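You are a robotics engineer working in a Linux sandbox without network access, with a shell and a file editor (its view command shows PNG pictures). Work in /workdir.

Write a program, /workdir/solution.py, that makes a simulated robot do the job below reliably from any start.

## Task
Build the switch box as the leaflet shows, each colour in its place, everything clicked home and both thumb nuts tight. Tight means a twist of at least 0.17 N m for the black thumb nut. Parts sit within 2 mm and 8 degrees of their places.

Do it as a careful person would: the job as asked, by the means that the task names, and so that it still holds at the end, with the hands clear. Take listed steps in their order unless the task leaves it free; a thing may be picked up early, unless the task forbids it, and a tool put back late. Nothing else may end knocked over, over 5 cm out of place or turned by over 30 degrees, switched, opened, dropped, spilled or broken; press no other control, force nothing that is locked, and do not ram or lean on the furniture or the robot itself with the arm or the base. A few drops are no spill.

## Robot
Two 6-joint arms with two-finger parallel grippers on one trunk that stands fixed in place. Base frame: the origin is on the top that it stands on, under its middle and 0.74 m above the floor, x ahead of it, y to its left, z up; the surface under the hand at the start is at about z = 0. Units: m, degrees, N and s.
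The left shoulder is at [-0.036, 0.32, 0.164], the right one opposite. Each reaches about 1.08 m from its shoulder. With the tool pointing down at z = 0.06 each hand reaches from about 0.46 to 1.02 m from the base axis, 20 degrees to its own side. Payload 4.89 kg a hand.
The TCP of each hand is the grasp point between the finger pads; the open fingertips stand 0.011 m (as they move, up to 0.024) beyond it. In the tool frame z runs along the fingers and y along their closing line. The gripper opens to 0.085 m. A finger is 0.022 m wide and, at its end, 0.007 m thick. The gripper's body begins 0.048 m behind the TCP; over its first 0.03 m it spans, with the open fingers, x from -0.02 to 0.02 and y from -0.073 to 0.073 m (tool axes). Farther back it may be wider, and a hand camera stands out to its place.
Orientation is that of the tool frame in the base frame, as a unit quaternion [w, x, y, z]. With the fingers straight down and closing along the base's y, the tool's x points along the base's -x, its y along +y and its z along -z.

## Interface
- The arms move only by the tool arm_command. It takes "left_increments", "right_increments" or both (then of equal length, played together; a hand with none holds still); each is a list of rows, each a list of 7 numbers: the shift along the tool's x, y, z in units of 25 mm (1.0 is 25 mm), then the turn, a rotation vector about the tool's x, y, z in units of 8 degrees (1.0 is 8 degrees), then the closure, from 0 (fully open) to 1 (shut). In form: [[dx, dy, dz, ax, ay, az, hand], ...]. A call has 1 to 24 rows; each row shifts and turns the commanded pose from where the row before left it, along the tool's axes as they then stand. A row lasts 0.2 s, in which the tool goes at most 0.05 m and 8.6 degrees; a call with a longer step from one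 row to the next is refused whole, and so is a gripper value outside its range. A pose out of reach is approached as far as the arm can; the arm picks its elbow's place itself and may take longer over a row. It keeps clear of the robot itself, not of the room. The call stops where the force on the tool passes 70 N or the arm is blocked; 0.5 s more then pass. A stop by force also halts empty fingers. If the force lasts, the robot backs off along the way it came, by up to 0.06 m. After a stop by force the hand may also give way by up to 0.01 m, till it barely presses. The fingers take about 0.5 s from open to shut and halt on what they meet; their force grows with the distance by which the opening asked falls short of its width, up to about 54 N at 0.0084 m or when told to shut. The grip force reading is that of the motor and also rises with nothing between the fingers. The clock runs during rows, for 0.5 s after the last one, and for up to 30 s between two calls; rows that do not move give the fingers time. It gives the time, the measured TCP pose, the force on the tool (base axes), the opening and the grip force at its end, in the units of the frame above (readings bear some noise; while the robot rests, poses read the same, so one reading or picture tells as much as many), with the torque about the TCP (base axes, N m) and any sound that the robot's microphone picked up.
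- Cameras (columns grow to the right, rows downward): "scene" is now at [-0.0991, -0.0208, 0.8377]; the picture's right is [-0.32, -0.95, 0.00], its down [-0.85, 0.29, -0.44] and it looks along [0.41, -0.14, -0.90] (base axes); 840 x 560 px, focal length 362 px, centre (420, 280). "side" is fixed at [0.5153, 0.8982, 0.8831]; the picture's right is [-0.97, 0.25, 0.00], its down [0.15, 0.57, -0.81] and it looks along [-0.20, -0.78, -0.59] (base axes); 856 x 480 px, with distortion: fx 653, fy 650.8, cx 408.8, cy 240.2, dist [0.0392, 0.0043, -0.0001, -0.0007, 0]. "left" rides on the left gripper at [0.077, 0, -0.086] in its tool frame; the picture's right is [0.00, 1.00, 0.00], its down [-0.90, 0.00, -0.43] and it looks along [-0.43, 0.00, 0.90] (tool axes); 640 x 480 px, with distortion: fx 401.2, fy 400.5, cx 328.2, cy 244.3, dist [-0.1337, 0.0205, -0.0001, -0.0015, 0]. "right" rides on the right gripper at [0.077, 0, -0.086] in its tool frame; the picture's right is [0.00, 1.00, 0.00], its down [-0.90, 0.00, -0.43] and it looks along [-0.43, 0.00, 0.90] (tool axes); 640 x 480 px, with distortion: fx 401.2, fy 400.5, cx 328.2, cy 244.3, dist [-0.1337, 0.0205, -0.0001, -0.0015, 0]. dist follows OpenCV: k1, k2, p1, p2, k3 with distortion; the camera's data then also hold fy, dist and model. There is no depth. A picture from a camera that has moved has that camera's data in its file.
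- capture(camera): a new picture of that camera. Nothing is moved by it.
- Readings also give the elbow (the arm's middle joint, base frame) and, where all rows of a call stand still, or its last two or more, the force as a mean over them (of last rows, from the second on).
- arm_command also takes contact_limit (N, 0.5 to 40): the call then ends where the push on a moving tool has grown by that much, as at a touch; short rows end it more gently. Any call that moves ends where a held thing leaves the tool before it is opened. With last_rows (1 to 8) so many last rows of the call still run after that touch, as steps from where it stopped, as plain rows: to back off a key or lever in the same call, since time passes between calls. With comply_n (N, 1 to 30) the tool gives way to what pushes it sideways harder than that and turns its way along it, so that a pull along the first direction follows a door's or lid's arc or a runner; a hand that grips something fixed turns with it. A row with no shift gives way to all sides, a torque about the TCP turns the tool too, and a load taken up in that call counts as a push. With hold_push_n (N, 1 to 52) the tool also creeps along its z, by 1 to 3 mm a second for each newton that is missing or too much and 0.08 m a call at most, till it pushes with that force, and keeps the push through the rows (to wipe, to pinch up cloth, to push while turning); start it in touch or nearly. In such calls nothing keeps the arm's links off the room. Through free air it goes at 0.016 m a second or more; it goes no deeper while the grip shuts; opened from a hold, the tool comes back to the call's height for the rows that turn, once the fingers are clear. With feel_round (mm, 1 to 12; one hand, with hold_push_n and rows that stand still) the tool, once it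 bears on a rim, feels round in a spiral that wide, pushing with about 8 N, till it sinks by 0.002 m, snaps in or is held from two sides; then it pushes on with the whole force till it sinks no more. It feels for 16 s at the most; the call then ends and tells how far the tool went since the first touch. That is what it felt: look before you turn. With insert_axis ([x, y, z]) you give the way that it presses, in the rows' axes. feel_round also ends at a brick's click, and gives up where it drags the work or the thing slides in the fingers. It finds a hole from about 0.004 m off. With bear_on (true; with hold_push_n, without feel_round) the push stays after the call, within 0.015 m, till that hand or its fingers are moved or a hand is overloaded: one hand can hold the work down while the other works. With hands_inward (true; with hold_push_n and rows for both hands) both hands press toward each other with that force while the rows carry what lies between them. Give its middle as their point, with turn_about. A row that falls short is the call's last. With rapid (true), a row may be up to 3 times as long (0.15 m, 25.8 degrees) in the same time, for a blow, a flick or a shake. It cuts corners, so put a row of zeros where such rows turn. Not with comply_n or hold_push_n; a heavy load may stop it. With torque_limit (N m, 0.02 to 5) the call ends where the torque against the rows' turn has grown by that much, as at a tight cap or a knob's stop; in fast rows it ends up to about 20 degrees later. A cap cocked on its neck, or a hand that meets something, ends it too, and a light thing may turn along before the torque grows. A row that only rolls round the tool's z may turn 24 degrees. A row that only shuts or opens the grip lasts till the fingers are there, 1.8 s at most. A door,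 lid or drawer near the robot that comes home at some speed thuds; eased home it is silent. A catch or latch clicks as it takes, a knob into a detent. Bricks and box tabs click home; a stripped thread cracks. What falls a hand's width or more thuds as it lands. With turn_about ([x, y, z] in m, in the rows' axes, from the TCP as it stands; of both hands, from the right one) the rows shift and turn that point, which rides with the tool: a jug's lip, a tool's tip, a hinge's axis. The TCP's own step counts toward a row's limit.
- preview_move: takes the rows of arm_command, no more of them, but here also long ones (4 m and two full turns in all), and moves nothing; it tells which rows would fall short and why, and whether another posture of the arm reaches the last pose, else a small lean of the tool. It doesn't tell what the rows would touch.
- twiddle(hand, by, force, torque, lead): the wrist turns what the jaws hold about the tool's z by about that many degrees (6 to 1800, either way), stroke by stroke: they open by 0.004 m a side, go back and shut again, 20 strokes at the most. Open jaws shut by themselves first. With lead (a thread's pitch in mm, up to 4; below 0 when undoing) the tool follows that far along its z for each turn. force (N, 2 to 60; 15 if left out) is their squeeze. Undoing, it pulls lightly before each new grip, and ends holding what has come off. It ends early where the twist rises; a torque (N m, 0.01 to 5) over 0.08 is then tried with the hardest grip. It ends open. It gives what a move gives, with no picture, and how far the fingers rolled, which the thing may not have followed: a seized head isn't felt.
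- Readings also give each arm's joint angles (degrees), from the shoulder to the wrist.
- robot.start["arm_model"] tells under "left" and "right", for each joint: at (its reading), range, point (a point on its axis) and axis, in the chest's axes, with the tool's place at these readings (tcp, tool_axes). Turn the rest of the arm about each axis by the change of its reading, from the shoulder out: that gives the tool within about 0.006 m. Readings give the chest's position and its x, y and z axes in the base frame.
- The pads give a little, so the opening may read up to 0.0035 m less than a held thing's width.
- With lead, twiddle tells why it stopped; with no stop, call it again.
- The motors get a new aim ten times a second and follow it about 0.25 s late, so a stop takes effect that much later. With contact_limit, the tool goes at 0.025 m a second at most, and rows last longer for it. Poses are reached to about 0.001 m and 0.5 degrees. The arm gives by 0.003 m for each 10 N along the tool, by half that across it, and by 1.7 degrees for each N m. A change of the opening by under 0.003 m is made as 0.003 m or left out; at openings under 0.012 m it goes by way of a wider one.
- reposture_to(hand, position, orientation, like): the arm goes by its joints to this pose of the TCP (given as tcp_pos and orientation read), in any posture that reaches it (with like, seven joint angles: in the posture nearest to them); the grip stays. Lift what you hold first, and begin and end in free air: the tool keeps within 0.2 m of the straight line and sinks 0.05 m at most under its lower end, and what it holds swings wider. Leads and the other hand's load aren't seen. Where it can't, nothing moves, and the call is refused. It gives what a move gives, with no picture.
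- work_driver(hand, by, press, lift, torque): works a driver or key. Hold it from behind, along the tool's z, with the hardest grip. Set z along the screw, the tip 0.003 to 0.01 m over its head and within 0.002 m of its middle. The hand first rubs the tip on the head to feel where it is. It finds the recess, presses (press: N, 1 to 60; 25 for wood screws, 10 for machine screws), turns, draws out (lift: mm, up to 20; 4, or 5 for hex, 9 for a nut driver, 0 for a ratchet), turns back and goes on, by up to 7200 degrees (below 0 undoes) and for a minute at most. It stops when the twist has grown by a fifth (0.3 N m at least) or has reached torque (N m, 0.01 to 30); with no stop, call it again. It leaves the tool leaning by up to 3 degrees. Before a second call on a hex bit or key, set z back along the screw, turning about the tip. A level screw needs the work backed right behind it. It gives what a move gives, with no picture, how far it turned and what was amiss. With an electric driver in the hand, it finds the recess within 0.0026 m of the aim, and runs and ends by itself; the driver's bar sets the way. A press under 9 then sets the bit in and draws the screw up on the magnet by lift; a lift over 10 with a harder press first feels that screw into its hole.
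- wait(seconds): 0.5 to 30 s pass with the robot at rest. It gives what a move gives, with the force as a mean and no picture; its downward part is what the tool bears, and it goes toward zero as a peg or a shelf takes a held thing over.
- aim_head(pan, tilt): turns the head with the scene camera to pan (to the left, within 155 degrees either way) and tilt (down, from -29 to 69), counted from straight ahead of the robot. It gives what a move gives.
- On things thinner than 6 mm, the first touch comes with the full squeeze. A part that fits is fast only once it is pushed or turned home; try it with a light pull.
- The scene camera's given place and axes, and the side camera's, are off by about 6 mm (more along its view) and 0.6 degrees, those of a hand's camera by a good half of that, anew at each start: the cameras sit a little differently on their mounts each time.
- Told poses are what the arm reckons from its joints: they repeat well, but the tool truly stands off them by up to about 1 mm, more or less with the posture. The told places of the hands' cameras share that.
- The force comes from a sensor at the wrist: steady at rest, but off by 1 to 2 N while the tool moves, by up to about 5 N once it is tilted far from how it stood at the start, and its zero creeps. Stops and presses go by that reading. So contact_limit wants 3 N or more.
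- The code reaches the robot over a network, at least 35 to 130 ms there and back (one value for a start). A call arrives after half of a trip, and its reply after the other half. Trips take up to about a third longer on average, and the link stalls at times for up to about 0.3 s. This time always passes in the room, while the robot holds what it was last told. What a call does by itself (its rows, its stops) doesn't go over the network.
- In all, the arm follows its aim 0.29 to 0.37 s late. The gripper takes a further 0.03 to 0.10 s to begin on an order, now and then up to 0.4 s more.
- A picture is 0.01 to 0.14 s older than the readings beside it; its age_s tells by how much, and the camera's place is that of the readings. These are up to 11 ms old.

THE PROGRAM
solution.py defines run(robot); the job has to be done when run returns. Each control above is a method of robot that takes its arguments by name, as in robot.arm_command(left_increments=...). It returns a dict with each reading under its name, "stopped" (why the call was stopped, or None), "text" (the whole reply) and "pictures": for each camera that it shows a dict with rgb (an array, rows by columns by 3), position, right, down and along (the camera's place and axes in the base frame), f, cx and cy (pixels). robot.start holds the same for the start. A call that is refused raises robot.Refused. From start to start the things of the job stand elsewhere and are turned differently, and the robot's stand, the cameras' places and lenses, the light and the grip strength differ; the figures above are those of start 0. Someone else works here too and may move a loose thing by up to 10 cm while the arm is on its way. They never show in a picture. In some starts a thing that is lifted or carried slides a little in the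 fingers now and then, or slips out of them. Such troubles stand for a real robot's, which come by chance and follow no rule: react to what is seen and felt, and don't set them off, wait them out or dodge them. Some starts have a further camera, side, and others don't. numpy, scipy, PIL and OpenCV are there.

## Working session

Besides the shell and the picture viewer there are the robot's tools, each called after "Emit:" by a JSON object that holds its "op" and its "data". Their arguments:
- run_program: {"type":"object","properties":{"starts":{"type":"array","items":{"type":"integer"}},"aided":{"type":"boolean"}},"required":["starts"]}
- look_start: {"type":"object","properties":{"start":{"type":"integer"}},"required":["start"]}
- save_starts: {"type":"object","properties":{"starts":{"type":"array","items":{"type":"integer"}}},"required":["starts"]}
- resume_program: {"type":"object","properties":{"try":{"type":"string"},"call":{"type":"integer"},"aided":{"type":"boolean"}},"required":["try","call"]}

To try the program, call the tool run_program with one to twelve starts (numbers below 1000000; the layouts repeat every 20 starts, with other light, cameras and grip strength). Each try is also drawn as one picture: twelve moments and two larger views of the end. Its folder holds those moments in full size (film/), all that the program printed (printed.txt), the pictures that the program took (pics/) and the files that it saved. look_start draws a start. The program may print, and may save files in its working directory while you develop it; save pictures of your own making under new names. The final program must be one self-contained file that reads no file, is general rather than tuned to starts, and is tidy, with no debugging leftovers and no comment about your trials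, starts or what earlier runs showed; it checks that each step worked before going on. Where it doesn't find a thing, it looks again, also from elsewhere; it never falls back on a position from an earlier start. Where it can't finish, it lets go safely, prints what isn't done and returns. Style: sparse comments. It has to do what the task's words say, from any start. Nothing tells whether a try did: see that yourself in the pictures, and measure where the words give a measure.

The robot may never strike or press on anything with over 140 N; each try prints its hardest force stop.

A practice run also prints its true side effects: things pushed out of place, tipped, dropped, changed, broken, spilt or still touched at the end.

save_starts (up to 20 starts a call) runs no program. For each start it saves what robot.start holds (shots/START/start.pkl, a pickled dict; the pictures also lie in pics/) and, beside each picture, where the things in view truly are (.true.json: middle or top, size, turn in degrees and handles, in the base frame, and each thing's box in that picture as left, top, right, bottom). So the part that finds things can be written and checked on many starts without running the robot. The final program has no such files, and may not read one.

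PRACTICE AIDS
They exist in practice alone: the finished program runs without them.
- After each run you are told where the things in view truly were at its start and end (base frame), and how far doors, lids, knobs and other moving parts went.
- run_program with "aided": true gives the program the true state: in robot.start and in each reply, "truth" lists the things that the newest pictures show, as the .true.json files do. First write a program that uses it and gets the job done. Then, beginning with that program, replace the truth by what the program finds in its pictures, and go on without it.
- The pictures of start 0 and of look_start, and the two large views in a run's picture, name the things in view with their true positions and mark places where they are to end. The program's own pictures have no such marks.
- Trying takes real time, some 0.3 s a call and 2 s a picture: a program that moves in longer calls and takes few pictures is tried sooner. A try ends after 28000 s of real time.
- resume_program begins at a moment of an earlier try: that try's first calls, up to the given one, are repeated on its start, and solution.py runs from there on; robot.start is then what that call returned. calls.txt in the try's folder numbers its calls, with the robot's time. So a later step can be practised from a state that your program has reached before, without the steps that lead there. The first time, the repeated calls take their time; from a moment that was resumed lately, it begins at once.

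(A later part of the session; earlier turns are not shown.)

```bash
cd /workdir; cat src/i_job.py
```

```text
# ---------------------------------------------------------------- the job

# Offsets for trying an opening: along the box, across it, and a turn as the shift at the thing's end (mm).
PECKS = 0.45 * np.array([(0, 0, 0), (0, 0, 0), (1, 0, 0), (-1, 0, 0), (0, 1, 0), (0, -1, 0), (0, 0, 1.6), (0, 0, -1.6), (1, 1, 0), (-1, -1, 0),
                         (1, -1, 0), (-1, 1, 0), (2.1, 0, 0), (-2.1, 0, 0), (0, 2.1, 0), (0, -2.1, 0)])
# For pressing each kind home: the opening of the fingers and the height of the face that they bear on (mm).
PRESSES = {'fuse': (0, 12.2), 'relay': (0, 24.7), 'meter': (21, 3.5), 'rocker': (16.4, 2), 'lamp': (0, 11.5)}
TIGHT = 0.17
HELD = (2.5, 0.5, 2.5, 2.5, 6, 2)


class Assembler(Planner):
    """The steps of the leaflet."""

    def holder(self, thing):
        return next((hand for hand in self.hands if hand.load is thing), None)

    def in_opening(self, thing):
        off = (thing.T - self.home(thing))[:3, 3] / MM
        return thing is not self.cover and norm(off[:2]) < 3 and off[2] < FITS[thing.kind].entry + 1 and thing.T[2, 2] > 0.95

    def gauge(self, hand, views, parents=None, slack=0.4, spread=HELD):
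        """Measure how the load sits in the hand; the parents give the tool's pose for each view."""
        thing = hand.load
        parents = parents or [hand.pose] * len(views)
        sights = [(view, thing.shape, parent, view.screens + self.clutter()) for view, parent in zip(views, parents)]
        results = [fit(sights, thing.grip, np.multiply(spread, k), wide, np.array(slack)) for k, wide in ((0.4, 0), (1, 14), (2, 30))]
        merit, grip = max(((share * resemblance(sights, T) ** 0.5 * bias, T) for (T, share), bias in zip(results, (1, 0.97, 0.85))), key=lambda f: f[0])
        if merit > 0.15:
            thing.grip = squared(thing, grip, Y)
        return merit

    def pick_up(self, thing):
        """Look closely, look again from just above, and lift the thing, unless it stands in its opening."""
        if thing.T is None:
            self.search(thing)
        view, earlier = None, []
        for _ in range(14):
            if self.in_opening(thing):
                return None
            pick = self.any_pick(thing)
            way = (pick.hand, thing.T @ inv(pick.grip)) if pick else next(self.pushes(thing), None)
            if way is None and view is None:
                view = self.sight(self.hands[int(thing.centre[1] < 0)], thing) or self.search(thing)
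                continue
            if way is None:
                raise Trouble('no way to grip it')
            hand, T = way[:2]
            if view is None or view.hand is not hand:
                view = self.sight(hand, thing, [backed(T, 0.045), T], earlier) or self.search(thing)
                continue
            if pick is None:
                self.slide(thing, *way)
                earlier = []
            else:
                self.travel(hand, backed(T, 0.045), pick.opening, [T], 1)
                earlier = [hand.picture()]
                if self.confirm(thing, view, earlier[0]) and (pick := self.adjusted(thing, pick)):
                    return self.grasp(thing, pick)
            view = None
        raise Trouble('it could not be sighted')

    def slide(self, thing, hand, T, shift):
        """Push a thing along from behind; for a flat one the fingertips feel for the floor first."""
        self.travel(hand, backed(T, 0.045), 0.0, [T, moved(T, shift)], 1)
        hand.settle(backed(T, 0.006), step=0.005, contact_limit=5)
        if hand.settle(moved(T, -0.003 * Z * (thing.kind == 'fuse')), step=0.001, contact_limit=3):
            hand.rise(0.0018)
        hand.line(moved(hand.aim, shift + 0.01 * unit(shift)), 0.004, contact_limit=12)
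        hand.line(moved(hand.aim, 0.003 * (Z - unit(shift))))
        hand.line(backed(hand.aim, 0.04))
        thing.T, thing.pushed = moved(thing.T, shift), thing.pushed + 1

    def confirm(self, thing, first, last):
        """Check that a thing has stayed where it was, and fit it to both pictures."""
        clutter = self.clutter(thing, self.tray)
        if thing is not self.cover:
            self.discount(last)
        merit, T = refine([last], thing.shape, thing.T, FIXED if thing is self.cover else LEVEL, clutter)
        if merit < 0.2 or norm(apply(T, thing.shape.middle) - thing.centre) > 0.004:
            return False
        steady = refine([first, last], thing.shape, thing.T, (1.5, 1.5, 1, 1, 1, 3), clutter, 0.5)
        loose = refine([first, last], thing.shape, thing.T, LOOSE, clutter, 0.5)
        if merit < 0.45 and thing is not self.cover:
            low, high = thing.centre[:2] - 0.03, thing.centre[:2] + 0.03
            rival, T = self.spot_parts([thing], [first, last], low, high, 0.001, aloft=True).get(thing, (0, None))
            if rival > 1.25 * max(steady[0], loose[0]):
                thing.T = T
                return False
        lowest = apply(thing.T, thing.shape.points)[:, 2].min()
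        thing.T = loose[1] if loose[0] > 1.1 * steady[0] else steady[1]
        if thing.kind == 'meter' and reads_upright([first, last], thing.T) < 0:
            thing.T = thing.T @ frame(turn(Z, 180))
            return False
        low, ray = apply(thing.T, thing.shape.points)[:, 2].min(), last.eye - thing.centre
        thing.T = moved(thing.T, max(-low, 0) * ray / ray[2])
        return abs(low - lowest) < 0.006

    def adjusted(self, thing, pick):
        """The same pick after a small change of the thing's pose, drawn back as far as the floor asks."""
        if thing.round:
            thing.T = squared(thing, thing.T, (pick.hand.pose @ pick.grip)[:3, 1])
        solid = self.obstacles(thing) + TABLE
        for back in (0, 0.0003, 0.0006, 0.001, 0.0015):
            T = backed(thing.T @ inv(pick.grip), back)
            if (gripper(pick.width) + gripper(pick.opening)).room(T, solid)[0] > 0.0001:
                return pick._replace(grip=inv(T) @ thing.T)
        return None

    def grasp(self, thing, pick):
        """Grip and lift; the fingers feel for the floor beside a fuse that lies flat."""
        hand, T = pick.hand, thing.T @ inv(pick.grip)
        hand.settle(backed(T, 0.03))
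        hand.line(backed(T, 0.006), 0.005, contact_limit=5)
        if thing.kind == 'fuse' and abs(thing.T[2, 0]) > 0.9:
            hand.settle(backed(T, 0.003), step=0.002, contact_limit=4)
            hand.settle(moved(T, -0.0045 * Z), step=0.001, contact_limit=3)
            lower = gripper(hand.width).at(hand.pose).corners()[..., 2].min() - apply(thing.T, thing.shape.points)[:, 2].min()
            thing.T = moved(thing.T, np.clip(lower, -0.002, 0.002) * Z)
        else:
            hand.settle(T, step=0.002, contact_limit=4)
        off = (hand.pose - T)[:3, 3]
        if max(norm(off[:2]), off[2]) < 0.003 and abs(hand.grip(0) - pick.width + 0.001) < 0.003:
            hand.take(thing, thing.T)
            thing.grip = centred(thing, thing.grip)
            self.lift(hand)
            return hand
        hand.grip(pick.opening)
        hand.line(backed(hand.aim, 0.05))
        thing.misses.append(thing.T)
        raise Trouble('the grip missed')

    def lift(self, hand):
        """Raise the load; one that sticks in the foam is drawn out with a straight, growing pull."""
        hand.zero = hand.force
        if hand.rise(0.012, 0.004, contact_limit=8):
            for _ in range(5):
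                hand.push(np.r_[-0.8 * (hand.force - hand.zero)[:2], -12])
                if hand.force[2] - hand.zero[2] > -4:
                    break
        hand.rise(0.04)

    def hand_over(self, giver, thing):
        """Pass the thing to the other hand in the grip that it is set in with; tells whether that can be done."""
        taker, width = giver.other, FITS[thing.kind].width * MM
        found = self.meeting(giver, thing, thing.grip, giver.width, 0.0)
        if not found:
            return False
        T, final = found
        self.travel(giver, T)
        self.travel(taker, backed(T @ thing.grip @ inv(final), 0.05), width + 0.012, rest=1, together=True)
        self.gauge(giver, [giver.picture(), taker.picture()], slack=[0.5, 2.5])
        seen = giver.pose @ thing.grip
        T = seen @ inv(final)
        if thing.round:
            T = squared(thing, seen, (taker.pose @ final)[:3, 1]) @ inv(final)
        back = np.clip(0.001 - room_between(thing, thing.grip[None], giver.width, inv(T) @ seen)[0], 0, 1)
        if back > 0.0025 or angle(T[:3, :3], taker.pose[:3, :3]) > 25:
            return False
        T = backed(T, back)
        taker.settle(backed(T, 0.02))
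        taker.settle(T, step=0.003, contact_limit=4)
        if norm(taker.pose[:3, 3] - T[:3, 3]) > 0.0025 or abs(taker.grip(0) - width + 0.001) > 0.003:
            taker.grip(width + 0.012)
            taker.line(backed(taker.aim, 0.05))
            raise Trouble('the other hand missed it')
        taker.take(thing, seen)
        thing.grip = centred(thing, thing.grip)
        giver.grip(giver.width + 0.012)
        taker.line(backed(taker.aim, 0.06), 0.02)
        return True

    def put_down(self, hand):
        thing = hand.load
        places = list(itertools.islice(self.resting_places(hand, thing), 8))
        if not places:
            raise Trouble('no room to put it down')
        T = next((T for T in places if self.handy_at(thing, T @ thing.grip)), places[0])
        self.travel(hand, moved(T, 0.045 * Z), then=[T])
        hand.line(moved(T, 0.01 * Z))
        hand.line(moved(T, -0.001 * Z), 0.002, contact_limit=3)
        self.let_go(hand, 0.012, 0.05)

    def let_go(self, hand, wider, back):
        hand.leave()
        hand.grip(min(hand.width + wider, 0.085))
        hand.line(backed(hand.aim, back))

    def fetch(self, thing):
        """Get the thing into a hand that can set it in; returns that hand, or None if it stands in its opening."""
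        for _ in range(6):
            hand = self.holder(thing) or self.pick_up(thing)
            if hand is None:
                return None
            self.gauge(hand, [hand.picture()])
            if self.suits(hand, thing):
                return hand
            if abs(hand.width - hand.span) > 0.0035 or not self.hand_over(hand, thing):
                self.put_down(hand)
        raise Trouble('no grip for setting it in')

    def seat_or_trouble(self, hand, thing):
        T = self.seat_pose(hand, thing, thing.grip) if self.suits(hand, thing) else None
        if T is None:
            raise Trouble('it sits badly in the hand')
        return T

    def side_view(self, hand, thing, T, eye):
        """The other hand's picture of the held thing over its seat, across the line of sight from the eye."""
        points = np.r_[apply(hand.pose @ thing.grip, thing.shape.boxes.corners().reshape(-1, 3)), self.home(thing)[:3, 3] + 0.01 * RING]
        ways = unit(unit(self.random.normal(size=(2500, 3)) * [1, 1, 0]) + self.random.uniform(0.3, 1.2, (2500, 1)) * Z)
        costs = 2 * abs(slant(ways, unit(eye - points.mean(0))) - 85) + 120 * ways[:, 2]
        for distance in np.array([0.19, 0.24, 0.3]) + 0.7 * thing.shape.radius:
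            if view := self.look(hand.other, points, distance, ways, costs, 0.085, beside=[hand.aim, T, moved(T, 0.06 * Z)]):
                return view
        return None

    def first_view(self, hand, thing, T):
        """A picture of the held thing and the box; the cover blocks its own hand's sight."""
        return (thing is self.cover and self.side_view(hand, thing, T, hand.eye)) or hand.picture()

    def sight_in(self, hand, thing, T):
        """Measure the held thing against the box from two sides; returns the tool pose that brings it home."""
        first = self.first_view(hand, thing, T) if thing is self.cover else None
        second = self.side_view(hand, thing, T, first.eye if first else hand.eye)
        views = [view for view in (first or hand.picture(), second) if view]
        bases = [self.register(view) for view in views]
        if bases[0][1] < 0.4:
            self.track(views[0])
            raise Trouble('the box is not clear to see')
        views, bases = zip(*[(view, base) for view, (base, share) in zip(views, bases) if share > 0.4])
        self.set_base(bases[0])
        spread = HELD if views[0].hand is hand else (3, 3, 3, 1, 2, 1)
        self.gauge(hand, views, [base @ inv(bases[0]) @ hand.pose for base in bases], 0.2, spread)
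        return self.seat_or_trouble(hand, thing)

    def left_to_go(self, hand, T):
        return (hand.pose[2, 3] - T[2, 3]) / MM

    def enter(self, hand, thing, T):
        """Lower the thing past the rim of its opening, trying close by if it stands on it; tells whether it went in."""
        rim, home = FITS[thing.kind].entry, self.home(thing)
        for dx, dy, spin in PECKS * MM:
            hand.settle(home @ flat(dx, dy, np.degrees(spin / thing.shape.radius), (rim + 1.5) * MM) @ inv(home) @ T)
            hand.zero = hand.force
            hand.rise(-5.5 * MM, 0.001, contact_limit=3.5)
            if self.left_to_go(hand, T) < rim - 2.2 or thing.kind in ('fuse', 'relay') and self.yields(hand):
                return True
            self.ease(hand)
            hand.rise(0.003)
        return False

    def yields(self, hand):
        """Whether the held thing sinks under a moderate push, as it does into spring contacts but not on a rim."""
        hand.push(6 * Z)
        height = hand.pose[2, 3]
        hand.push(10 * Z)
        return height - hand.pose[2, 3] > 0.0005

    def bear_down(self, hand, most, lowest, sways=0):
        """Push straight down until something snaps or the tool is that low, swaying once the push is hard; returns the last push and height."""
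        sides = list(4 * RING[np.arange(sways) * 5 % 12])
        for _ in range(18 + sways):
            force, way = hand.force - hand.zero, hand.pose[2, 3] - lowest
            if self.snapped or way < 0.0002 or force[2] > most - 2 and not sides:
                break
            if force[2] < 4:
                hand.rise(-min(0.004, way + 0.0002), 0.002)
            elif force[2] > 42 and sides:
                hand.push(np.r_[0.8 * (sides.pop() - force)[:2], min(3, most - force[2])])
            else:
                hand.push(np.r_[-0.7 * force[:2], min(10, most - force[2])])
        reached = hand.force[2] - hand.zero[2], hand.pose[2, 3]
        self.ease(hand)
        return reached

    def shuffle_down(self, hand, T):
        """Bed the cover; where it hangs on a stud, it is slid to and fro till it drops. Tells whether it is down."""
        for way in (X, Y, X, None):
            left = (self.bear_down(hand, 18, T[2, 3] - 0.003)[1] - T[2, 3]) / MM
            if left < 0.7 or way is None:
                return left < 1.2 + 0.3 * self.setbacks
            hand.push(5 * Z)
            hand.follow([moved(hand.aim, 0.003 * np.sin(a) * self.chassis.T[:3, :3] @ way) for a in np.linspace(0, 4 * np.pi, 24)])

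    def ease(self, hand):
        hand.line(hand.pose)

    def insert(self, hand, thing):
        """Bring the held thing into its opening, push it as far as the fingers can go with it, and let go."""
        way, self.snapped = FITS[thing.kind], False
        T = self.seat_or_trouble(hand, thing)
        high = moved(T, (STUD * MM + 0.012 - apply(self.home(thing), thing.shape.points)[:, 2].min()) * Z)
        self.travel(hand, high, then=[T], rest=1)
        self.track(view := self.first_view(hand, thing, T))
        self.gauge(hand, [view if view.hand is hand else hand.picture()])
        T = self.seat_or_trouble(hand, thing)
        if angle(T[:3, :3], hand.pose[:3, :3]) > 10 or norm((T - high)[:2, 3]) > 0.003:
            self.travel(hand, moved(T, (high - T)[2, 3] * Z), then=[T])
        for _ in range(2):
            hand.line(moved(T, (way.entry + (21 if thing is self.cover else 9)) * MM * Z), 0.005, 1, contact_limit=6)
            T = self.sight_in(hand, thing, T)
            for up in (7, 4):
                hand.settle(moved(T, (way.entry + up) * MM * Z), step=0.01, contact_limit=5)
            if self.enter(hand, thing, T):
                break
        else:
            hand.rise(0.05)
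            raise Trouble('it does not go in')
        if thing.kind == 'nut':
            hand.rise((way.stop - 1 - self.left_to_go(hand, T)) * MM, 0.002, contact_limit=6)
        elif thing is not self.cover:
            self.bear_down(hand, 32, T[2, 3] + (way.stop or -1.5) * MM)
        elif not self.shuffle_down(hand, T):
            hand.rise(0.09)
            raise Trouble('it does not go down')
        hand.leave()
        hand.grip(hand.width + (0.0045 if thing.kind == 'fuse' else 0.008))

    def come_over(self, thing):
        """Bring an empty hand above a thing that stands in its opening; returns that hand."""
        for hand, grip in itertools.product(self.hands[::-1 if self.setbacks % 2 else 1], final_grips(thing)):
            if (T := self.seat_pose(hand, thing, grip)) is not None:
                self.travel(hand, moved(T, 0.045 * Z), FITS[thing.kind].width * MM + 0.01, [T], 1)
                self.track(hand.picture())
                thing.T = moved(self.home(thing), FITS[thing.kind].entry * MM * Z)
                return hand
        raise Trouble('out of reach')

    def press(self, hand, thing):
        """Press a thing that stands in its opening with the fingertips; tells whether it is home."""
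        opening, top = PRESSES[thing.kind]
        home, room = self.home(thing), self.obstacles(thing)
        above = max(thing.T[2, 3] - home[2, 3], 0.002) + 0.004
        poses = [frame(turn(Z, roll) @ axes(hand.pose[:3, 1], -Z), home[:3, 3] + (top * MM + tip(opening * MM)) * Z) for roll in (0, 90, -90)]
        T = next((T for T in poses[1:] if thing.kind == 'fuse' and self.reachable(hand, T, gripper(0), room)), poses[0])
        hand.rise(T[2, 3] + above - hand.pose[2, 3], 0.01, contact_limit=6 if hand.pose[2, 3] > T[2, 3] + above else 40)
        hand.grip(opening * MM)
        if T is not poses[0]:
            self.make_room(hand, hand.linkage.inverse(np.array(between(hand.aim, T)), 0), hand.body())
            hand.line(moved(T, (above + 0.002) * Z), rest=1)
        hand.settle(moved(T, above * Z))
        hand.zero = hand.force
        force, height = self.bear_down(hand, 60, T[2, 3] - 0.003, 8)
        left = (height - T[2, 3]) / MM
        thing.entered = self.snapped or force > 20 and left < FITS[thing.kind].entry - 1
        return self.snapped or thing.entered and self.setbacks > 1 and left < 0.8

    def over_stud(self, hand, nut):
        """Set the open fingers round the nut, upright and in line with its stud; returns its height above the cover (mm)."""
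        view = hand.picture()
        T, share = self.register(view)
        if share > 0.4:
            self.set_base(T)
        home = self.home(nut)
        hand.settle(frame(axes(hand.pose[:3, 1], -Z), home[:3, 3] + (0.0065 + tip(FITS['nut'].width * MM)) * Z), step=0.01, contact_limit=6)
        fits = [fit([(view, NUT, np.eye(4), view.screens)], moved(home, up * MM * Z), (0.15, 0.15, 2, 0.2, 0.2, 0.1), 6) for up in (0.5, 2.5, 4.5)]
        return (max(fits, key=lambda f: f[1])[0] - home)[2, 3] / MM

    def twiddle(self, hand, nut, by):
        """Turn the nut stroke by stroke; tells whether it met resistance."""
        stopped = self.call('twiddle', hand=hand.name, by=by, force=15, lead=np.copysign(0.8, by), torque=0.08)
        hand.aim, hand.opening = hand.pose, hand.width
        if hand.width < 0.02:
            nut.entered = False
            raise Trouble('it is not on its stud')
        return stopped

    def tighten(self, hand):
        """One stroke in small steps, with the full grip and a push that keeps the box still; returns the twist reached."""
        start, hand.zero, zero = hand.aim, hand.force, hand.read('moment')[2]
        hand.grip(0)
        twists, reached = [0.0] * 4, 0.0
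        for step in range(16):
            if step % 2 == 0:
                hand.push(np.clip(0.9 * (10 * Z - hand.force + hand.zero), -3, 9))
            hand.line(hand.aim @ frame(turn(Z, 3)))
            twists.append(hand.read('moment')[2] - zero)
            reached = max(reached, np.mean(twists[-4:]))
            if reached > 1.9 * TIGHT:
                break
        self.ease(hand)
        hand.grip(hand.width + 0.01)
        hand.line(start)
        return reached

    def screw_down(self, hand, nut):
        """Run the nut down its stud and tighten it; one that stops short of the cover is backed off and started again."""
        self.make_room(hand, hand.linkage.inverse(hand.pose @ np.array([frame(turn(Z, a)) for a in range(-90, 120, 30)])), hand.body())
        for _ in range(7):
            self.over_stud(hand, nut)
            if not self.twiddle(hand, nut, 900):
                continue
            if self.over_stud(hand, nut) > 2 + self.setbacks / 2:
                self.twiddle(hand, nut, -360)
            elif self.tighten(hand) > 1.5 * TIGHT:
                return True
        nut.entered = self.setbacks % 2 == 0
        return False

    def set_in(self, thing):
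        if thing.placed:
            return
        if not thing.entered and (hand := self.fetch(thing)):
            self.insert(hand, thing)
        else:
            hand = self.come_over(thing)
        thing.entered = True
        home = self.screw_down(hand, thing) if thing.kind == 'nut' else thing is self.cover or self.snapped or self.press(hand, thing)
        if home:
            thing.placed, thing.T, self.snapped = True, self.home(thing), False
        hand.settle(moved(hand.pose, 0.055 * Z), rest=1)
        if not home:
            raise Trouble('it is not home')

    def recover(self, thing):
        """Get clear after a setback and make sure where things are."""
        for hand in self.hands:
            self.draw_back(hand)
        if hand := self.holder(thing):
            if self.setbacks % 2 == 0:
                self.put_down(hand)
        elif self.setbacks % 4 == 0:
            self.take_stock(thorough=True)
        elif thing.T is not None and not thing.entered:
            drop = apply(thing.T, thing.shape.points)[:, 2].min() - floor([t for t in self.stands() if t is not thing], thing.centre)
            thing.T = moved(thing.T, -max(drop, 0) * Z * (not self.in_opening(thing)))
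            self.search(thing)

    def persist(self, name, step, recover):
        """Try a step until it works; tells whether it did."""
        for self.setbacks in range(14):
            try:
                if self.setbacks:
                    recover()
                step()
                return True
            except Trouble as trouble:
                print(f'{name}: {trouble}')
        return False

    def begin(self):
        for hand in self.hands:
            x, _, z = hand.aim[:3, 3]
            hand.rise(max(0.33 - z, 0))
            hand.line(moved(hand.aim, min(0.52 - x, 0) * X))
        self.take_stock()

    def finish(self):
        for hand in self.hands:
            if hand.load:
                self.put_down(hand)
        self.park()

    def build(self):
        steps = [*self.parts[:5], self.cover, *self.parts[5:]]
        if self.chassis.T is not None or self.persist('survey', self.begin, self.park):
            for thing in steps:
                if not self.persist(thing.name, lambda: self.set_in(thing), lambda: self.recover(thing)):
                    break
        self.persist('clearing away', self.finish, self.park)
        left = [thing.name for thing in steps if not thing.placed]
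        print('Not done: ' + ', '.join(left) if left else 'The switch box is built.')


def run(robot):
    Assembler(robot).build()
```

```bash
cd /workdir; cat src/f_hand.py
```

```text
# ---------------------------------------------------------------- moving

# How the arm gives under load: each joint in rad per N m, the tool in m per N.
JOINT_GIVE, ALONG_GIVE, ACROSS_GIVE = np.repeat([0.00025, 0.002], 3), 0.0003, 0.00015


class Hand:
    """One arm: its commanded pose, its grip and its camera."""

    def __init__(self, cell, name):
        start = cell.robot.start
        self.cell, self.name = cell, name
        self.linkage = Linkage(start['arm_model'][name], np.array(start['chest position']))
        self.aim = self.pose
        self.opening = min(self.width, 0.085)
        self.load, self.span, self.zero = None, 0.0, np.zeros(3)
        self.mount, self.mat = MOUNT, None

    def read(self, what):
        return np.array(self.cell.last[f'{self.name}_{what}'], float)

    @property
    def pose(self):
        return frame(Rotation.from_quat(np.roll(self.read('orientation'), -1)).as_matrix(), self.read('tcp_pos'))

    @property
    def width(self):
        return float(self.read('grip_width'))

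    @property
    def force(self):
        return self.read('wrist_force')

    @property
    def joints(self):
        return self.read('joint angles')[[0, 1, 3, 4, 5, 6]]

    @property
    def eye(self):
        return (self.pose @ self.mount)[:3, 3]

    @property
    def other(self):
        return next(hand for hand in self.cell.hands if hand is not self)

    def body(self):
        own = gripper(self.width)
        return own + self.load.shape.boxes.at(self.load.grip) if self.load else own

    def take(self, thing, T):
        """Count the thing at T as held by this hand."""
        self.other.load = None if self.other.load is thing else self.other.load
        self.load, self.span, thing.grip = thing, self.width, inv(self.pose) @ T

    def leave(self):
        """Count the load as standing where it is now."""
        if self.load:
            self.load.T, self.load.grip, self.load = self.pose @ self.load.grip, None, None

    def follow(self, poses, **options):
        """Play one row for each pose; returns why it was stopped, if it was."""
        closure = float(np.clip(1 - self.opening / 0.085, 0, 1))
        for first in range(0, len(poses), 24):
            chain = [self.aim, *poses[first:first + 24]]
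            rows = [increment(a, b) + [closure] for a, b in zip(chain, chain[1:])]
            stopped = self.cell.call('arm_command', **{self.name + '_increments': rows}, **options)
            self.aim = self.pose if stopped else chain[-1]
            for hand in self.cell.hands:
                if hand.load and hand.width < 0.0015:
                    hand.leave()
                    raise Trouble('it slipped out of the fingers')
            if stopped:
                return stopped
        return None

    def line(self, T, step=0.04, rest=0, **options):
        return self.follow(between(self.aim, T, step) + [T] * rest, **options)

    def rise(self, by, step=0.04, **options):
        return self.line(moved(self.aim, by * Z), step, **options)

    def rest(self, rows=2, **options):
        return self.follow([self.aim] * rows, **options)

    def settle(self, T, **options):
        """Go to T, counting from where the hand is measured to be."""
        self.aim = self.pose
        return self.line(T, **options)

    def push(self, change):
        """Shift the aim so that the force on the tool changes by so much while it is held in place."""
        q, z = self.joints, self.pose[:3, 2]
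        T = self.linkage.forward(q)
        levers = (self.linkage.forward(q + 0.01 * np.eye(6)) - T)[:, :3, 3] / np.radians(0.01)
        bent = self.linkage.forward(q - np.degrees(JOINT_GIVE * (levers @ change))) @ inv(T)
        return self.line(moved(bent @ self.aim, -ACROSS_GIVE * change - (ALONG_GIVE - ACROSS_GIVE) * (change @ z) * z), 0.002)

    def grip(self, opening):
        self.opening = opening
        self.rest(1)
        return self.width

    def screens(self, q, width):
        """The parts of the robot that may block this hand's camera."""
        out = gripper(width).grown(0.001).at(self.linkage.forward(q)) + gripper(self.other.width).at(self.other.pose) + MAST[3:]
        for hand, posture, links in ((self, q, 6), (self.other, self.other.joints, 9)):
            places, radii, link = hand.linkage.balls(posture)
            out += Boxes(places, np.tile(np.eye(3), (len(radii), 1, 1)), np.outer(radii, [0.85] * 3))[link < links]
        return out

    def picture(self):
        self.cell.call('capture', camera=self.name)
        view = View(self.cell.last['pictures'][self.name], self.pose @ self.mount)
        view.hand, view.tool, view.width = self, self.pose, self.width
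        own = gripper(self.width).grown(0.001).at(self.pose)
        view.screens = own + self.screens(self.joints, self.width)[len(own):]
        view.mat = view.mat if self.mat is None else self.mat
        return view

    def calibrate(self, views):
        """Find how the camera sits on its mount from the fingertips in its pictures."""
        sights = []
        for view in views:
            h, t = view.width / 2 / MM, tip(view.width) / MM
            knuckles = Boxes.spans([[-13, 8, k * (h + 0.6), k * (h + 20), t - 50, t - 36] for k in (-1, 1)])
            view.T = MOUNT
            sights.append((view, pads(view.width), np.eye(4), gripper(view.width)[4:].grown(-0.002) + knuckles))
        best = 0.0
        for shift in 0.0015 * np.r_[[0 * X], np.eye(3), -np.eye(3)]:
            T, share = fit(sights, frame(p=shift), (2.5, 2.5, 3.5, 0.35, 0.35, 0.35), 28, reaches=(3, 2.5, 2, 1.5, 1, 1, 1))
            if share > best:
                best, self.mount = share, inv(T) @ MOUNT
            if best > 0.75:
                break
        self.mat = mat_colour(views)
        for view in views:
            view.T, view.mat = view.tool @ self.mount, self.mat
        return best


def increment(Ta, Tb):
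    step = inv(Ta) @ Tb
    return [float(v) for v in (*step[:3, 3] / 0.025, *np.degrees(logm(step[:3, :3])) / 8)]


def between(Ta, Tb, step=0.04):
    spin = logm(Ta[:3, :3].T @ Tb[:3, :3])
    shift = Tb[:3, 3] - Ta[:3, 3]
    n = max(1, int(np.ceil(max(norm(shift) / step, np.degrees(norm(spin)) / 8) - 1e-6)))
    return [frame(Ta[:3, :3] @ expm(spin * k / n), Ta[:3, 3] + shift * k / n) for k in range(1, n + 1)]


def strung(corners, step):
    return np.concatenate([np.linspace(a, b, int(abs(b - a).max() / step) + 2) for a, b in zip(corners, corners[1:])])


def effort(q, start):
    return norm((q - start) * [1.5, 1.5, 1, 0.7, 0.7, 0.4])


PARKED = np.array([[swing, lean, bend, lean + bend, 90, 0] for swing in (-70, -105, -45, -20, 5, 30, 55, 85)
                   for lean, bend in ((-38, 96), (-30, 108), (-12, 104), (-12, 70)) if swing < 60 or lean < -20], float)


class Cell:
    """Both arms and what stands round them."""

    def __init__(self, robot):
        self.robot, self.last = robot, robot.start
        self.hands = [Hand(self, 'left'), Hand(self, 'right')]
        self.furniture = Boxes.spans([[400, 700, -900, 900, 0, 145], [480, 700, -400, 900, 0, 270], [660, 900, -1500, 1500, 0, 1500]])
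        self.things = []
        self.random = np.random.default_rng(1)
        self.snapped, self.setbacks = False, 0

    def call(self, name, **arguments):
        try:
            reply = getattr(self.robot, name)(**arguments)
        except self.robot.Refused as refusal:
            raise Trouble(f'{name} was refused: {refusal}') from None
        self.last = {**self.last, **reply}
        self.snapped |= any(word in line for line in reply['text'].splitlines() if line.startswith('heard') for word in ('snap', 'click'))
        return reply.get('stopped')

    def clutter(self, *skip):
        """The boxes of all things that are not in a hand."""
        return sum((t.shape.boxes.at(t.T) for t in self.things if t.T is not None and t.grip is None and t not in skip), Boxes())

    def obstacles(self, *skip):
        return self.furniture + self.clutter(*skip)

    def arm_gap(self, hand, q, body, room):
        """Spare room of the links and of the hand against the robot's own parts, for each posture."""
        places, radii, link = hand.linkage.balls(q)
        T = hand.linkage.forward(q)
        tall = room[room.c[:, 2] + room.reach()[:, 2] > 0.04] + BLANKET + MAST
        gap = (tall.distance(places[:, link > 2]) - radii[link > 2]).min(1) - 0.012
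        gap = np.minimum(gap, body.room(T, MAST) - 0.008)
        for near, far in ((link < 4, link > 5), (link == 5, link == 8)):
            apart = norm(places[:, near, None] - places[:, None, far]) - radii[near, None] - radii[far]
            gap = np.minimum(gap, apart.min((1, 2)) - 0.008)
        local = (places[:, link < 6] - T[:, None, :3, 3]) @ T[:, :3, :3]
        return np.minimum(gap, (body.distance(local) - radii[link < 6]).min(1) - 0.016)

    def mutual_gap(self, hand, q, body, still, still_body, hands=True):
        """Spare room against the other arm in the posture still."""
        places, radii, _ = hand.linkage.balls(q)
        theirs = hand.other.linkage.balls(still)[0]
        their_boxes = still_body.at(hand.other.linkage.forward(still))
        T = hand.linkage.forward(q)
        local = (theirs - T[:, None, :3, 3]) @ T[:, :3, :3]
        gap = (norm(places[:, :, None] - theirs) - radii[:, None] - radii).min((1, 2)) - 0.025
        gap = np.minimum(gap, (their_boxes.distance(places) - radii).min(1) - 0.015)
        gap = np.minimum(gap, (body.distance(local) - radii).min(1) - 0.015)
        return np.minimum(gap, body.room(T, their_boxes) - 0.012) if hands else gap

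    def free(self, hand, q, body, room, still=None):
        """Spare room for travelling through these postures."""
        gap = np.minimum(body.room(hand.linkage.forward(q), room + BLANKET) - 0.012, self.arm_gap(hand, q, body, room))
        return gap if still is None else np.minimum(gap, self.mutual_gap(hand, q, body, still, hand.other.body()))

    def route(self, hand, goal, body, tries):
        """Postures that lead to the goal without coming nearer to anything than the ends are."""
        start, room, still = hand.joints, self.obstacles(), hand.other.joints
        ends = np.minimum(self.free(hand, np.array([start, goal]), body, room, still), 0) - 0.001

        def passable(corners):
            for step in (12, 2):
                q = strung(corners, step)
                fade = [np.clip(1.5 - abs(q - end).max(1) / 10, 0, 1) for end in (start, goal)]
                if (self.free(hand, q, body, room, still) < np.minimum(ends[0] * fade[0], ends[1] * fade[1])).any():
                    return False
            return True

        def raised(q, up, back=0.0):
            return hand.linkage.inverse(moved(backed(hand.linkage.forward(q), back), up * Z))

        middle = (start + goal) / 2
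        for vias in ([], [raised(middle, 0.05)], [raised(start, 0, 0.05), raised(goal, 0, 0.05)], [raised(middle, 0.15)],
                     [raised(start, 0.08, 0.04), raised(goal, 0.08, 0.04)]):
            if np.isfinite(vias).all() and passable([start, *vias, goal]):
                return [*vias, goal]
        trees = [[start]], [[goal]]
        for k in range(tries):
            grown, other = trees[k % 2], trees[1 - k % 2]
            branch = grown[self.random.integers(len(grown))]
            q = raised(branch[-1] + self.random.normal(size=6) * [15, 15, 15, 15, 10, 25] - [0, 8, 0, 0, 0, 0], 0)
            if np.isfinite(q).all() and passable([branch[-1], q]):
                grown.append([*branch, q])
                nearest = min(other, key=lambda twig: effort(twig[-1], q))
                if passable([q, nearest[-1]]):
                    return [*grown[-1], *nearest[::-1]][::-1 if k % 2 else 1][1:]
        return None

    def drive(self, hand, corners, rest=0):
        """Follow a path of postures with rows of the longest allowed length; tells whether the hand got there."""
        path = hand.linkage.forward(strung([hand.joints, *corners], 0.25))
        rows, last = [], hand.aim
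        for before, now in zip(path, path[1:]):
            if norm(now[:3, 3] - last[:3, 3]) > 0.047 or angle(now[:3, :3], last[:3, :3]) > 8.3:
                rows.append(before)
                last = before
        hand.follow(rows + [path[-1]] * (1 + rest))
        if norm(hand.pose[:3, 3] - hand.aim[:3, 3]) > 0.002 or angle(hand.pose[:3, :3], hand.aim[:3, :3]) > 1:
            hand.rest()
            hand.aim = hand.pose
        arrived = norm(hand.pose[:3, 3] - path[-1, :3, 3]) < 0.005 and angle(hand.pose[:3, :3], path[-1, :3, :3]) < 2
        if not arrived:
            self.unwind(hand)
        return arrived

    def unwind(self, hand):
        """Take the roomiest posture close by, so that the robot's own guard lets the arm move again."""
        steps = self.random.normal(size=(200, 6)) * [2, 2, 2, 5, 5, 5]
        gaps = [self.free(hand, hand.joints + k * steps, hand.body(), self.obstacles(), hand.other.joints) for k in (0.25, 0.5, 1)]
        ends = hand.linkage.forward(hand.joints + steps)
        hand.line(ends[np.argmax(np.sum(gaps, 0) - np.isnan(hand.linkage.inverse(ends)[:, 0]))], 0.02, contact_limit=8)

    def step_aside(self, hand, postures, body, needs=(0.05, 0.01, -0.012)):
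        """Move this arm out of the way of the other one's postures."""
        start = hand.joints
        spots = sorted(PARKED + [0, 0, 0, 0, 0, np.clip(start[5], -150, 150)], key=lambda q: effort(q, start))
        gaps = np.array([self.mutual_gap(hand.other, postures, body, q, hand.body(), False) for q in spots])
        gaps = np.where(gaps > gaps.max(0) - 0.002, 1, gaps).min(1)
        for need in needs:
            for q in [q for q, gap in zip(spots, gaps) if gap > need][:3]:
                if corners := self.route(hand, q, hand.body(), 60):
                    return self.drive(hand, corners)
        return False

    def make_room(self, hand, postures, body):
        other = hand.other
        if self.mutual_gap(hand, postures, body, other.joints, other.body()).min() < 0.005:
            self.step_aside(other, postures, body)

    def travel(self, hand, T, opening=None, then=(), rest=0, together=False):
        """Go to T by a clear way; unless they work together, the other arm makes room, also for the poses that come then."""
        postures = hand.linkage.inverse(np.array([T, *then]))
        if not np.isfinite(postures).all():
            raise Trouble('out of reach')
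        body = hand.body() if opening is None else hand.body() + gripper(opening)
        if not together:
            self.make_room(hand, postures, body)
        for attempt in range(3):
            if corners := self.route(hand, postures[0], body, 160 if attempt or together else 6):
                hand.opening = hand.opening if opening is None else opening
                if self.drive(hand, corners, rest):
                    return
            elif not together:
                self.step_aside(hand.other, np.r_[strung([hand.joints, postures[0]], 8), postures], body, (0.05 + 0.07 * attempt, 0.01, -0.012))
        raise Trouble('no clear way')

    def draw_back(self, hand):
        """Leave close quarters along the fingers or straight up."""
        body, room, still = hand.body(), self.obstacles(), hand.other.joints
        if self.free(hand, hand.joints[None], body, room, still)[0] < 0:
            ways = np.array([backed(hand.pose, 0.05), moved(hand.pose, 0.05 * Z)])
            ways = ways[np.isfinite(hand.linkage.inverse(ways)[:, 0]) & (ways[:, 2, 3] > hand.pose[2, 3] - 0.02)]
            if len(ways):
                hand.line(ways[0], 0.01, contact_limit=12)

    def park(self):
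        for hand in self.hands:
            self.draw_back(hand)
        for hand in self.hands:
            self.step_aside(hand, hand.other.joints[None], hand.other.body())
```

```bash
cd /workdir; cat src/h_grasp.py; ls -la tmp/fakes.txt; ps aux | grep python | head
```

```text
# ---------------------------------------------------------------- choosing grips

# For setting each kind in: the closing line, the width there, the height of the fingertips on the thing, how far
# above its seat it meets the rim and how far above it the fingers have to let go (mm).
Fit = collections.namedtuple('Fit', 'across width tips entry stop')
FITS = {'fuse': Fit(X, 4.9, 6.8, 6.4, 0), 'relay': Fit(Y, 15, 12.5, 7.3, 0), 'cover': Fit(Y, 56, 36, 13.2, 0),
        'nut': Fit(Y, 24.7, 7, 10.8, 4), 'meter': Fit(Y, 28.9, -2.5, 17.3, 3.5), 'rocker': Fit(Y, 20.9, -4, 14, 5),
        'lamp': Fit(Y, 10.7, 3.2, 17.1, 0)}
Pick = collections.namedtuple('Pick', 'hand grip width opening')


def spins(thing, step=90):
    """The turns that leave a thing as it is."""
    return [frame(turn(Z, a)) for a in (range(0, 360, step) if thing.round else [0])]


def final_grips(thing, step=90):
    """Poses of a thing in the tool frame from which it can be set in."""
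    way = FITS[thing.kind]
    tools = [frame(axes(k * way.across, -Z), (way.tips * MM + tip(way.width * MM)) * Z) for k in ((1,) if thing.round else (1, -1))]
    return [inv(spin @ tool) for spin in spins(thing, step) for tool in tools]


def squared(thing, T, line):
    """The same pose of a round thing, with its y axis as near to the line as can be."""
    return frame(axes(line + 1e-6 * T[:3, 1], T[:3, 2]), T[:3, 3]) if thing.round else T


def centred(thing, grip):
    """A grip as flat pads force it: square to the closing line and in its middle."""
    grip = squared(thing, grip, Y)
    line = grip[:3, np.argmax(abs(grip[1, :3]))]
    R = expm(cross(line * np.sign(line[1]), Y)) @ grip[:3, :3]
    return frame(R, apply(grip, thing.shape.middle) * [1, 0, 1] - R @ thing.shape.middle)


def pinch(thing, R, tips):
    """Width and bearing area for pads with axes R whose ends lie at tips, all in the thing's frame."""
    k = np.argmax(abs(R[:, 1]))
    if k == 2:
        off = (thing.shape.middle - tips) @ R
        inside = np.minimum(0.011 - abs(off[:, 0]), -off[:, 2])
        return np.full(len(tips), thing.shape.size[2].round(4)), np.clip(inside, 0, 0.005) * 0.005
    boxes = thing.shape.boxes
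    boxes = boxes[boxes.h.min(1) > 0.0006]
    pitch, low, high = thing.shape.radius / 40, thing.shape.points.min(0), thing.shape.points.max(0)
    u, z = np.meshgrid(np.arange(low[1 - k], high[1 - k], pitch), np.arange(low[2], high[2], pitch))
    u, z = u.reshape(-1, 1), z.reshape(-1, 1)
    half = np.sqrt(np.maximum(boxes.h[:, k] ** 2 - thing.round * u ** 2, 0))
    thick = 2 * (half * (abs(u - boxes.c[:, 1 - k]) < boxes.h[:, 1 - k]) * (abs(z - boxes.c[:, 2]) < boxes.h[:, 2])).max(1)
    points = (u * np.eye(3)[1 - k] + z * Z)[thick > 0] @ R
    thick, tips = thick[thick > 0], tips @ R
    inside = np.minimum(0.011 - abs(points[:, 0] - tips[:, :1]), tips[:, 2:] - points[:, 2])
    width = (thick * (inside > -0.001)).max(1)
    return width.round(4), ((inside > 0.0003) & (thick > width[:, None] - 0.0003)).sum(1) * pitch ** 2


def room_between(thing, grips, width, final):
    """Room between the hands while one takes the thing from the other, for each grip of the giver."""
    span = FITS[thing.kind].width * MM
    taker = (gripper(span) + gripper(span + 0.01)).at([backed(inv(final), by) for by in (0, 0.03, 0.06)])
    return (gripper(width) + gripper(width + 0.01)).room(inv(grips), taker, 0.003)


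class Planner(Bench):
    """Which hand takes a thing, how, and where the hands meet."""

    def reachable(self, hand, T, body, room):
        """Whether the arm can come to T along the tool's axis, whatever the other arm has to do for it."""
        q = hand.linkage.inverse(np.array([T, backed(T, 0.05)]))
        return bool(np.isfinite(q).all() and self.arm_gap(hand, q, body, room).min() > -0.004
                    and any(self.mutual_gap(hand, q, body, still, gripper(0.05)).min() > -0.005 for still in PARKED[::4]))

    def seat_pose(self, hand, thing, grip):
        """The tool pose that brings a thing in this grip home, or None."""
        way, room = FITS[thing.kind], self.obstacles(thing)
        body = gripper(way.width * MM) + gripper(way.width * MM + 0.004)
        T = self.home(thing) @ np.array(spins(thing, 30 if thing.kind == 'nut' else 90)) @ inv(grip)
        gaps = (gripper(way.width * MM + 0.004)[:6] + body.grown(-0.003)).room(moved(T, (way.stop + 1) * MM * Z), room, 0.003)
        q = hand.linkage.inverse(T)
        costs = effort(q, hand.joints) + (thing.kind == 'nut') * 2 * abs(q[:, 5]) - 1e5 * gaps
        for k in np.argsort(costs)[:np.isfinite(costs).sum()]:
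            if gaps[k] > -0.001 and all(self.reachable(hand, moved(T[k], up * Z), body, room) for up in (0, 0.04)):
                return T[k]
        return None

    def suits(self, hand, thing):
        """Whether the thing can be set in as this hand holds it."""
        way, tool = FITS[thing.kind], inv(thing.grip)
        ends = apply(tool, [(k * 0.011, 0, tip(way.width * MM)) for k in (-1, 1)]) / MM
        return (slant(tool[:3, 2], -Z) < 15 and abs(hand.width / MM - way.width) < 3.6 and abs(tool[:3, 1] @ way.across) > 0.98
                and -5 < ends[:, 2].min() - way.tips < 3.5 and self.seat_pose(hand, thing, thing.grip) is not None)

    def choose(self, thing, grips, widths, scores):
        """Of these grips those that a hand can take where the thing lies, the best first."""
        room, scores = self.obstacles(thing), scores + 0.15 * self.setbacks * self.random.normal(size=len(scores))
        solid, T = room.widened(0.001) + TABLE, thing.T @ inv(grips)
        options = []
        for width in set(widths):
            which = np.flatnonzero(widths == width)
            for spare, bonus in ((0.025 if width > 0.05 else 0.011, 0), (0.005, -0.5)):
                body = gripper(width) + gripper(min(width + spare, 0.085))
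                gaps = np.minimum(body.room(T[which], solid, 0.001), body.room(backed(T[which], 0.02), solid, 0.001))
                near = body.room(T[which], room, 0.006)
                for hand in self.hands:
                    q = hand.linkage.inverse(T[which])
                    costs = effort(q, hand.joints) / 400 + 3 * np.maximum(0.35 - norm(T[which, :2, 3] - hand.linkage.base[:2]), 0)
                    options += [(scores[k] + bonus + 30 * n - cost, Pick(hand, grips[k], width, min(width + spare, 0.085)))
                                for k, gap, n, cost in zip(which, gaps, near, costs) if gap > 0.0002 and np.isfinite(cost)]
                which = which[gaps <= 0.0002]
                if not len(which):
                    break
        failed = collections.Counter()
        for _, pick in sorted(options, key=lambda option: -option[0]):
            key = pick.hand, pick.grip[:3, :3].round(2).tobytes()
            if failed[key] < 3 and self.reachable(pick.hand, thing.T @ inv(pick.grip), gripper(pick.opening), room):
                yield pick
            failed[key] += 1

    def side_grips(self, thing, tilt, lines=(X, Y)):
        """Grips from above for a thing as it lies, tilted so far about the closing line; with their widths and areas."""
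        T = thing.T
        up, lowest = T[2, :3], apply(T, thing.shape.points)[:, 2].min()
        out = []
        for line, lean in itertools.product(lines, {tilt, -tilt}):
            if abs(line @ up) < 0.6:
                R = turn(line, lean) @ axes(cross(up, line), line)[:, [1, 2, 0]]
                R = R if R[:, 2] @ up < 0 else R * [-1, 1, -1]
                offsets = np.arange(-1, 1, 0.04) * (thing.shape.radius + 0.006)
                tips = thing.shape.middle + offsets[:, None] * R[:, 0]
                spare = apply(T, tips)[:, 2] - lowest - 0.0004 - abs(up @ R) @ (0.011, 0.0075 + thing.shape.size @ line / 2, 0)
                backs = np.array([0, 1, 2.5, 5, 8, 12, 16]) * MM * max(1, thing.shape.radius / 0.04)
                tips = (tips + (spare / -(up @ R[:, 2]) - backs[:, None])[..., None] * R[:, 2]).reshape(-1, 3)
                width, area = pinch(thing, R, tips)
                depth = tips @ R[:, 2] - (thing.shape.points @ R[:, 2]).min()
                good = (area > 7e-6) & (width < 0.07) & (depth < 0.036)
                tools = frame(R, tips[good] - tip(width[good])[:, None] * R[:, 2])
                out += [(inv(tools @ frame(turn(Z, roll))), width[good], area[good]) for roll in (0, 180)]
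        return [np.concatenate(column) for column in zip(*out)] if out else (np.zeros((0, 4, 4)), np.zeros(0), np.zeros(0))

    def plan(self, thing, steepest=30):
        """A pick that leads to the seat at once or by way of the other hand."""
        if thing.round:
            thing.T = squared(thing, thing.T, cross(Z, thing.T[:3, 2]))
        if thing.T[2, 2] > 0.75:
            depths = (0.0035, 0) if thing.kind in ('fuse', 'relay') else (0,)
            finals = np.array([moved(grip, -depth * Z) for grip in final_grips(thing, 15) for depth in depths])
            scores = -abs((thing.T @ inv(finals))[:, 2, 1]) - 200 * finals[:, 2, 3]
            for pick in self.choose(thing, finals, np.full(len(finals), FITS[thing.kind].width * MM), scores):
                if self.seat_pose(pick.hand, thing, pick.grip) is not None:
                    return pick
        for tilt in range(0, steepest + 1, 15) if thing is not self.cover else ():
            grips, widths, areas = self.side_grips(thing, tilt)
            gaps = np.full(len(grips), -1.0)
            for width, final in itertools.product(set(widths), final_grips(thing)):
                gaps[widths == width] = np.maximum(gaps[widths == width], room_between(thing, grips[widths == width], width, final))
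            good = gaps > 0.0012
            for pick in itertools.islice(self.choose(thing, grips[good], widths[good], (np.log(areas) + 150 * gaps)[good]), 9):
                if self.meeting(pick.hand, thing, pick.grip, pick.width):
                    return pick
        return None

    def any_pick(self, thing):
        """The best pick there is: failing a planned one, a firm one for moving the thing elsewhere."""
        if pick := self.plan(thing):
            return pick
        for lines, tilt in itertools.product([(X, Y), (Z,)][:1 + (thing.kind != 'rocker')], (0, 15, 30, 45)):
            grips, widths, areas = self.side_grips(thing, tilt, lines)
            for pick in self.choose(thing, grips, widths, np.log(areas) - 30 * abs(grips[:, 0] @ [*thing.shape.middle, 1])):
                return pick
        return None

    def meeting(self, giver, thing, grip, width, least=0.0011):
        """Where the other hand can take over: the giver's pose and the taker's grip, or None."""
        taker, room = giver.other, self.obstacles(thing)
        held, empty = gripper(width + 0.01), gripper(FITS[thing.kind].width * MM + 0.012)
        options = []
        for final in final_grips(thing):
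            gap = room_between(thing, grip[None], width, final)[0]
            if gap > least and self.seat_pose(taker, thing, final) is not None:
                relative = grip @ inv(final)
                toward = -giver.linkage.side * Y + self.random.normal(size=(2000, 3)) * [0.5, 0, 0.2]
                R = axes(self.random.normal(size=toward.shape), toward) @ axes(X + 0.37 * Y, Z - relative[:3, 2] + 1e-3 * Y).T
                places = self.random.uniform((0.18, -0.25, 0.09), (0.42, 0.25, 0.3), toward.shape)
                T = frame(R, places - R @ grip[:3, 3])
                mine, theirs, back = giver.linkage.inverse(T), taker.linkage.inverse(T @ relative), taker.linkage.inverse(backed(T @ relative, 0.06))
                costs = (effort(mine, giver.joints) + effort(back, taker.joints) + 0 * theirs[:, 0] + 1000 * places[:, 2] - 3e4 * gap
                         + 200 * np.maximum(T[:, 2, 2], (T @ relative)[:, 2, 2]) + 150 * over(self.chassis, places, 0.04))
                options += [(costs[k], T[k], final, mine[k], np.array([theirs[k], back[k]])) for k in np.flatnonzero(np.isfinite(costs))]
        options.sort(key=lambda option: option[0])
        for first in range(0, min(len(options), 480), 40):
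            some = options[first:first + 40]
            for (_, T, final, mine, theirs), gap in zip(some, self.free(giver, np.array([option[3] for option in some]), held, room)):
                if gap > 0 and self.free(taker, theirs, empty, room).min() > 0 and self.mutual_gap(taker, theirs, empty, mine, held, False).min() > 0:
                    return T, final
        return None

    def handy_at(self, thing, T):
        """Whether a thing could be picked straight from above if it lay at T."""
        before, thing.T = thing.T, T
        pick, thing.T = self.plan(thing, 0), before
        return pick is not None

    def resting_places(self, hand, thing):
        """Tool poses that stand the held thing on a clear spot of the mat, in one of its steady stances if that can be."""
        room, body = self.obstacles(), gripper(min(hand.width + 0.012, 0.085))
        spots = self.mat.points[ndimage.binary_erosion(self.mat.clear > 0.4, np.ones((9, 9)))]
        spots = spots[self.random.integers(len(spots), size=500)]
        spots = spots[np.argsort(norm(spots - (0.32, 0, 0)) - 4 * np.minimum(room.distance(spots) - thing.shape.radius, 0.05))[:20]]
        ups = [stance[2] for stance, _, _ in thing.stances] or [Z]
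        ups += [turn(Z, a) @ up for up in ups * thing.round for a in (90, 180, 270)]
        for up in [up for up in ups if slant(up, -thing.grip[2, :3]) < 55] + [thing.T[2, :3]]:
            for x, y, _ in spots:
                stance = axes(X + 0.37 * Y + 0.2 * Z, up).T
                T = np.array([thing.resting(turn(Z, yaw) @ stance, x, y, 0) for yaw in range(0, 360, 30)]) @ inv(thing.grip)
                sunk = max(-body.room(T[0], TABLE)[0], 0)
                T = moved(T, sunk * Z)
                costs = effort(hand.linkage.inverse(T), hand.joints) + np.where(hand.body().room(T, room) > 0.008, 0, np.nan)
                if sunk < 0.004:
                    yield from itertools.islice((T[k] for k in np.argsort(costs)[:np.isfinite(costs).sum()] if self.reachable(hand, T[k], body, room)), 1)

    def shifts(self, thing, fixed, loose):
        """Where a thing might be slid to, the best way first."""
        boxes, room = thing.shape.boxes, fixed + loose
        core = boxes[boxes.h.min(1) > 0.0009].grown(-0.0009)
        along = heading(min(self.stands(), key=lambda stand: norm(stand.centre - thing.centre)).T)
        shifts = np.array([length * turn(Z, along + a) @ X for length in (0.03, 0.06, 0.09) for a in range(0, 360, 15)])
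        path = moved(thing.T, shifts * np.linspace(0.1, 1, 10)[:, None, None] + 0.001 * Z)
        jam, shove = (np.maximum(-core.room(path, boxes).reshape(10, -1).min(0), 0) for boxes in (fixed, loose))
        ends = thing.centre + shifts
        space = np.minimum(room[room.c[:, 2] + room.reach()[:, 2] > thing.centre[2]].distance(ends), 0.06)
        costs = 0.3 * norm(shifts) - space + np.maximum(0.16 - norm(ends[:, :2]), 0) + 30 * jam + 5 * shove
        order = np.argsort(costs + 0.01 * min(thing.pushed, 2) * self.random.normal(size=len(costs)))
        handy = sorted(order[:6], key=lambda k: jam[k] > 0 or not self.handy_at(thing, moved(thing.T, shifts[k])))
        return shifts[[*handy, *order[6:]]]

    def pushes(self, thing):
        """Ways to slide a thing into the open with shut fingertips behind it: hand, pose and shift."""
        room, points, tips = self.obstacles(thing), apply(thing.T, thing.shape.points), gripper(0)[:4]
        fixed = self.obstacles(*[part for part in self.parts if not part.placed]) + MAST
        loose = self.clutter(thing, *self.stands(), *[part for part in self.parts if part.placed])
        own = thing.shape.boxes.at(thing.T)
        for shift in self.shifts(thing, fixed, loose):
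            way = unit(shift)
            rear = thing.centre - way * ((thing.centre - points) @ way).max()
            poses, costs = [], []
            for yaw, skew, tilt in itertools.product(range(0, 360, 90), (0, 15, -15), (0, 15, -15, 30, -30)):
                R = axes(cross(Z, way), Z) @ turn(Z, yaw + skew) @ DOWN @ turn(Y, tilt)
                for back, aside, sink in itertools.product((0.011, 0.016, 0.021), np.arange(-3, 4) * 0.003, (0.005, 0)):
                    spot = rear - back * way + aside * cross(Z, way)
                    spot[2] = max(thing.centre[2] - sink, points[:, 2].min() + 0.001) + 0.011 * abs(R[2, 0])
                    poses.append(frame(R, spot - tip(0) * R[:, 2]))
                    costs.append(abs(aside) - sink + 1e-4 * abs(skew) + 3e-4 * abs(tilt))
            T, costs = np.array(poses), np.array(costs)
            good = (tips.room(T, room + own, 0.003) > 0.0005) & (tips.room(moved(T, way * 0.024), own, 0.003) < -0.002)
            T, costs = T[good], costs[good]
            for share in np.linspace(0, 1, 7):
                gaps = gripper(0).room(moved(T, share * (shift + 0.01 * way)), fixed if share else room + own, 0.004)
                T, costs = T[gaps > 0.0005], (costs - gaps / 2)[gaps > 0.0005]
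            for k, hand in itertools.product(np.argsort(costs)[:12], self.hands):
                if all(self.reachable(hand, pose, gripper(0), room) for pose in (T[k], moved(T[k], shift))):
                    yield hand, T[k], shift
-rw-r--r-- 1 agent agent 0 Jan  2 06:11 tmp/fakes.txt
agent    10409  0.0  0.0   3660  2412 ?        S    06:11   0:00 xargs -P2 -I{} sh -c python3 dev/fake.py {} > tmp/fk_{} 2>&1
agent    10575  0.0  0.1   5260  4228 ?        S    06:13   0:00 sh -c python3 dev/fake.py 3 > tmp/fk_3 2>&1
agent    10613  0.0  0.1   5260  4156 ?        S    06:15   0:00 sh -c python3 dev/fake.py 8 > tmp/fk_8 2>&1
agent    10641  0.0  0.0   4320  2656 ?        S    06:15   0:00 grep python
```

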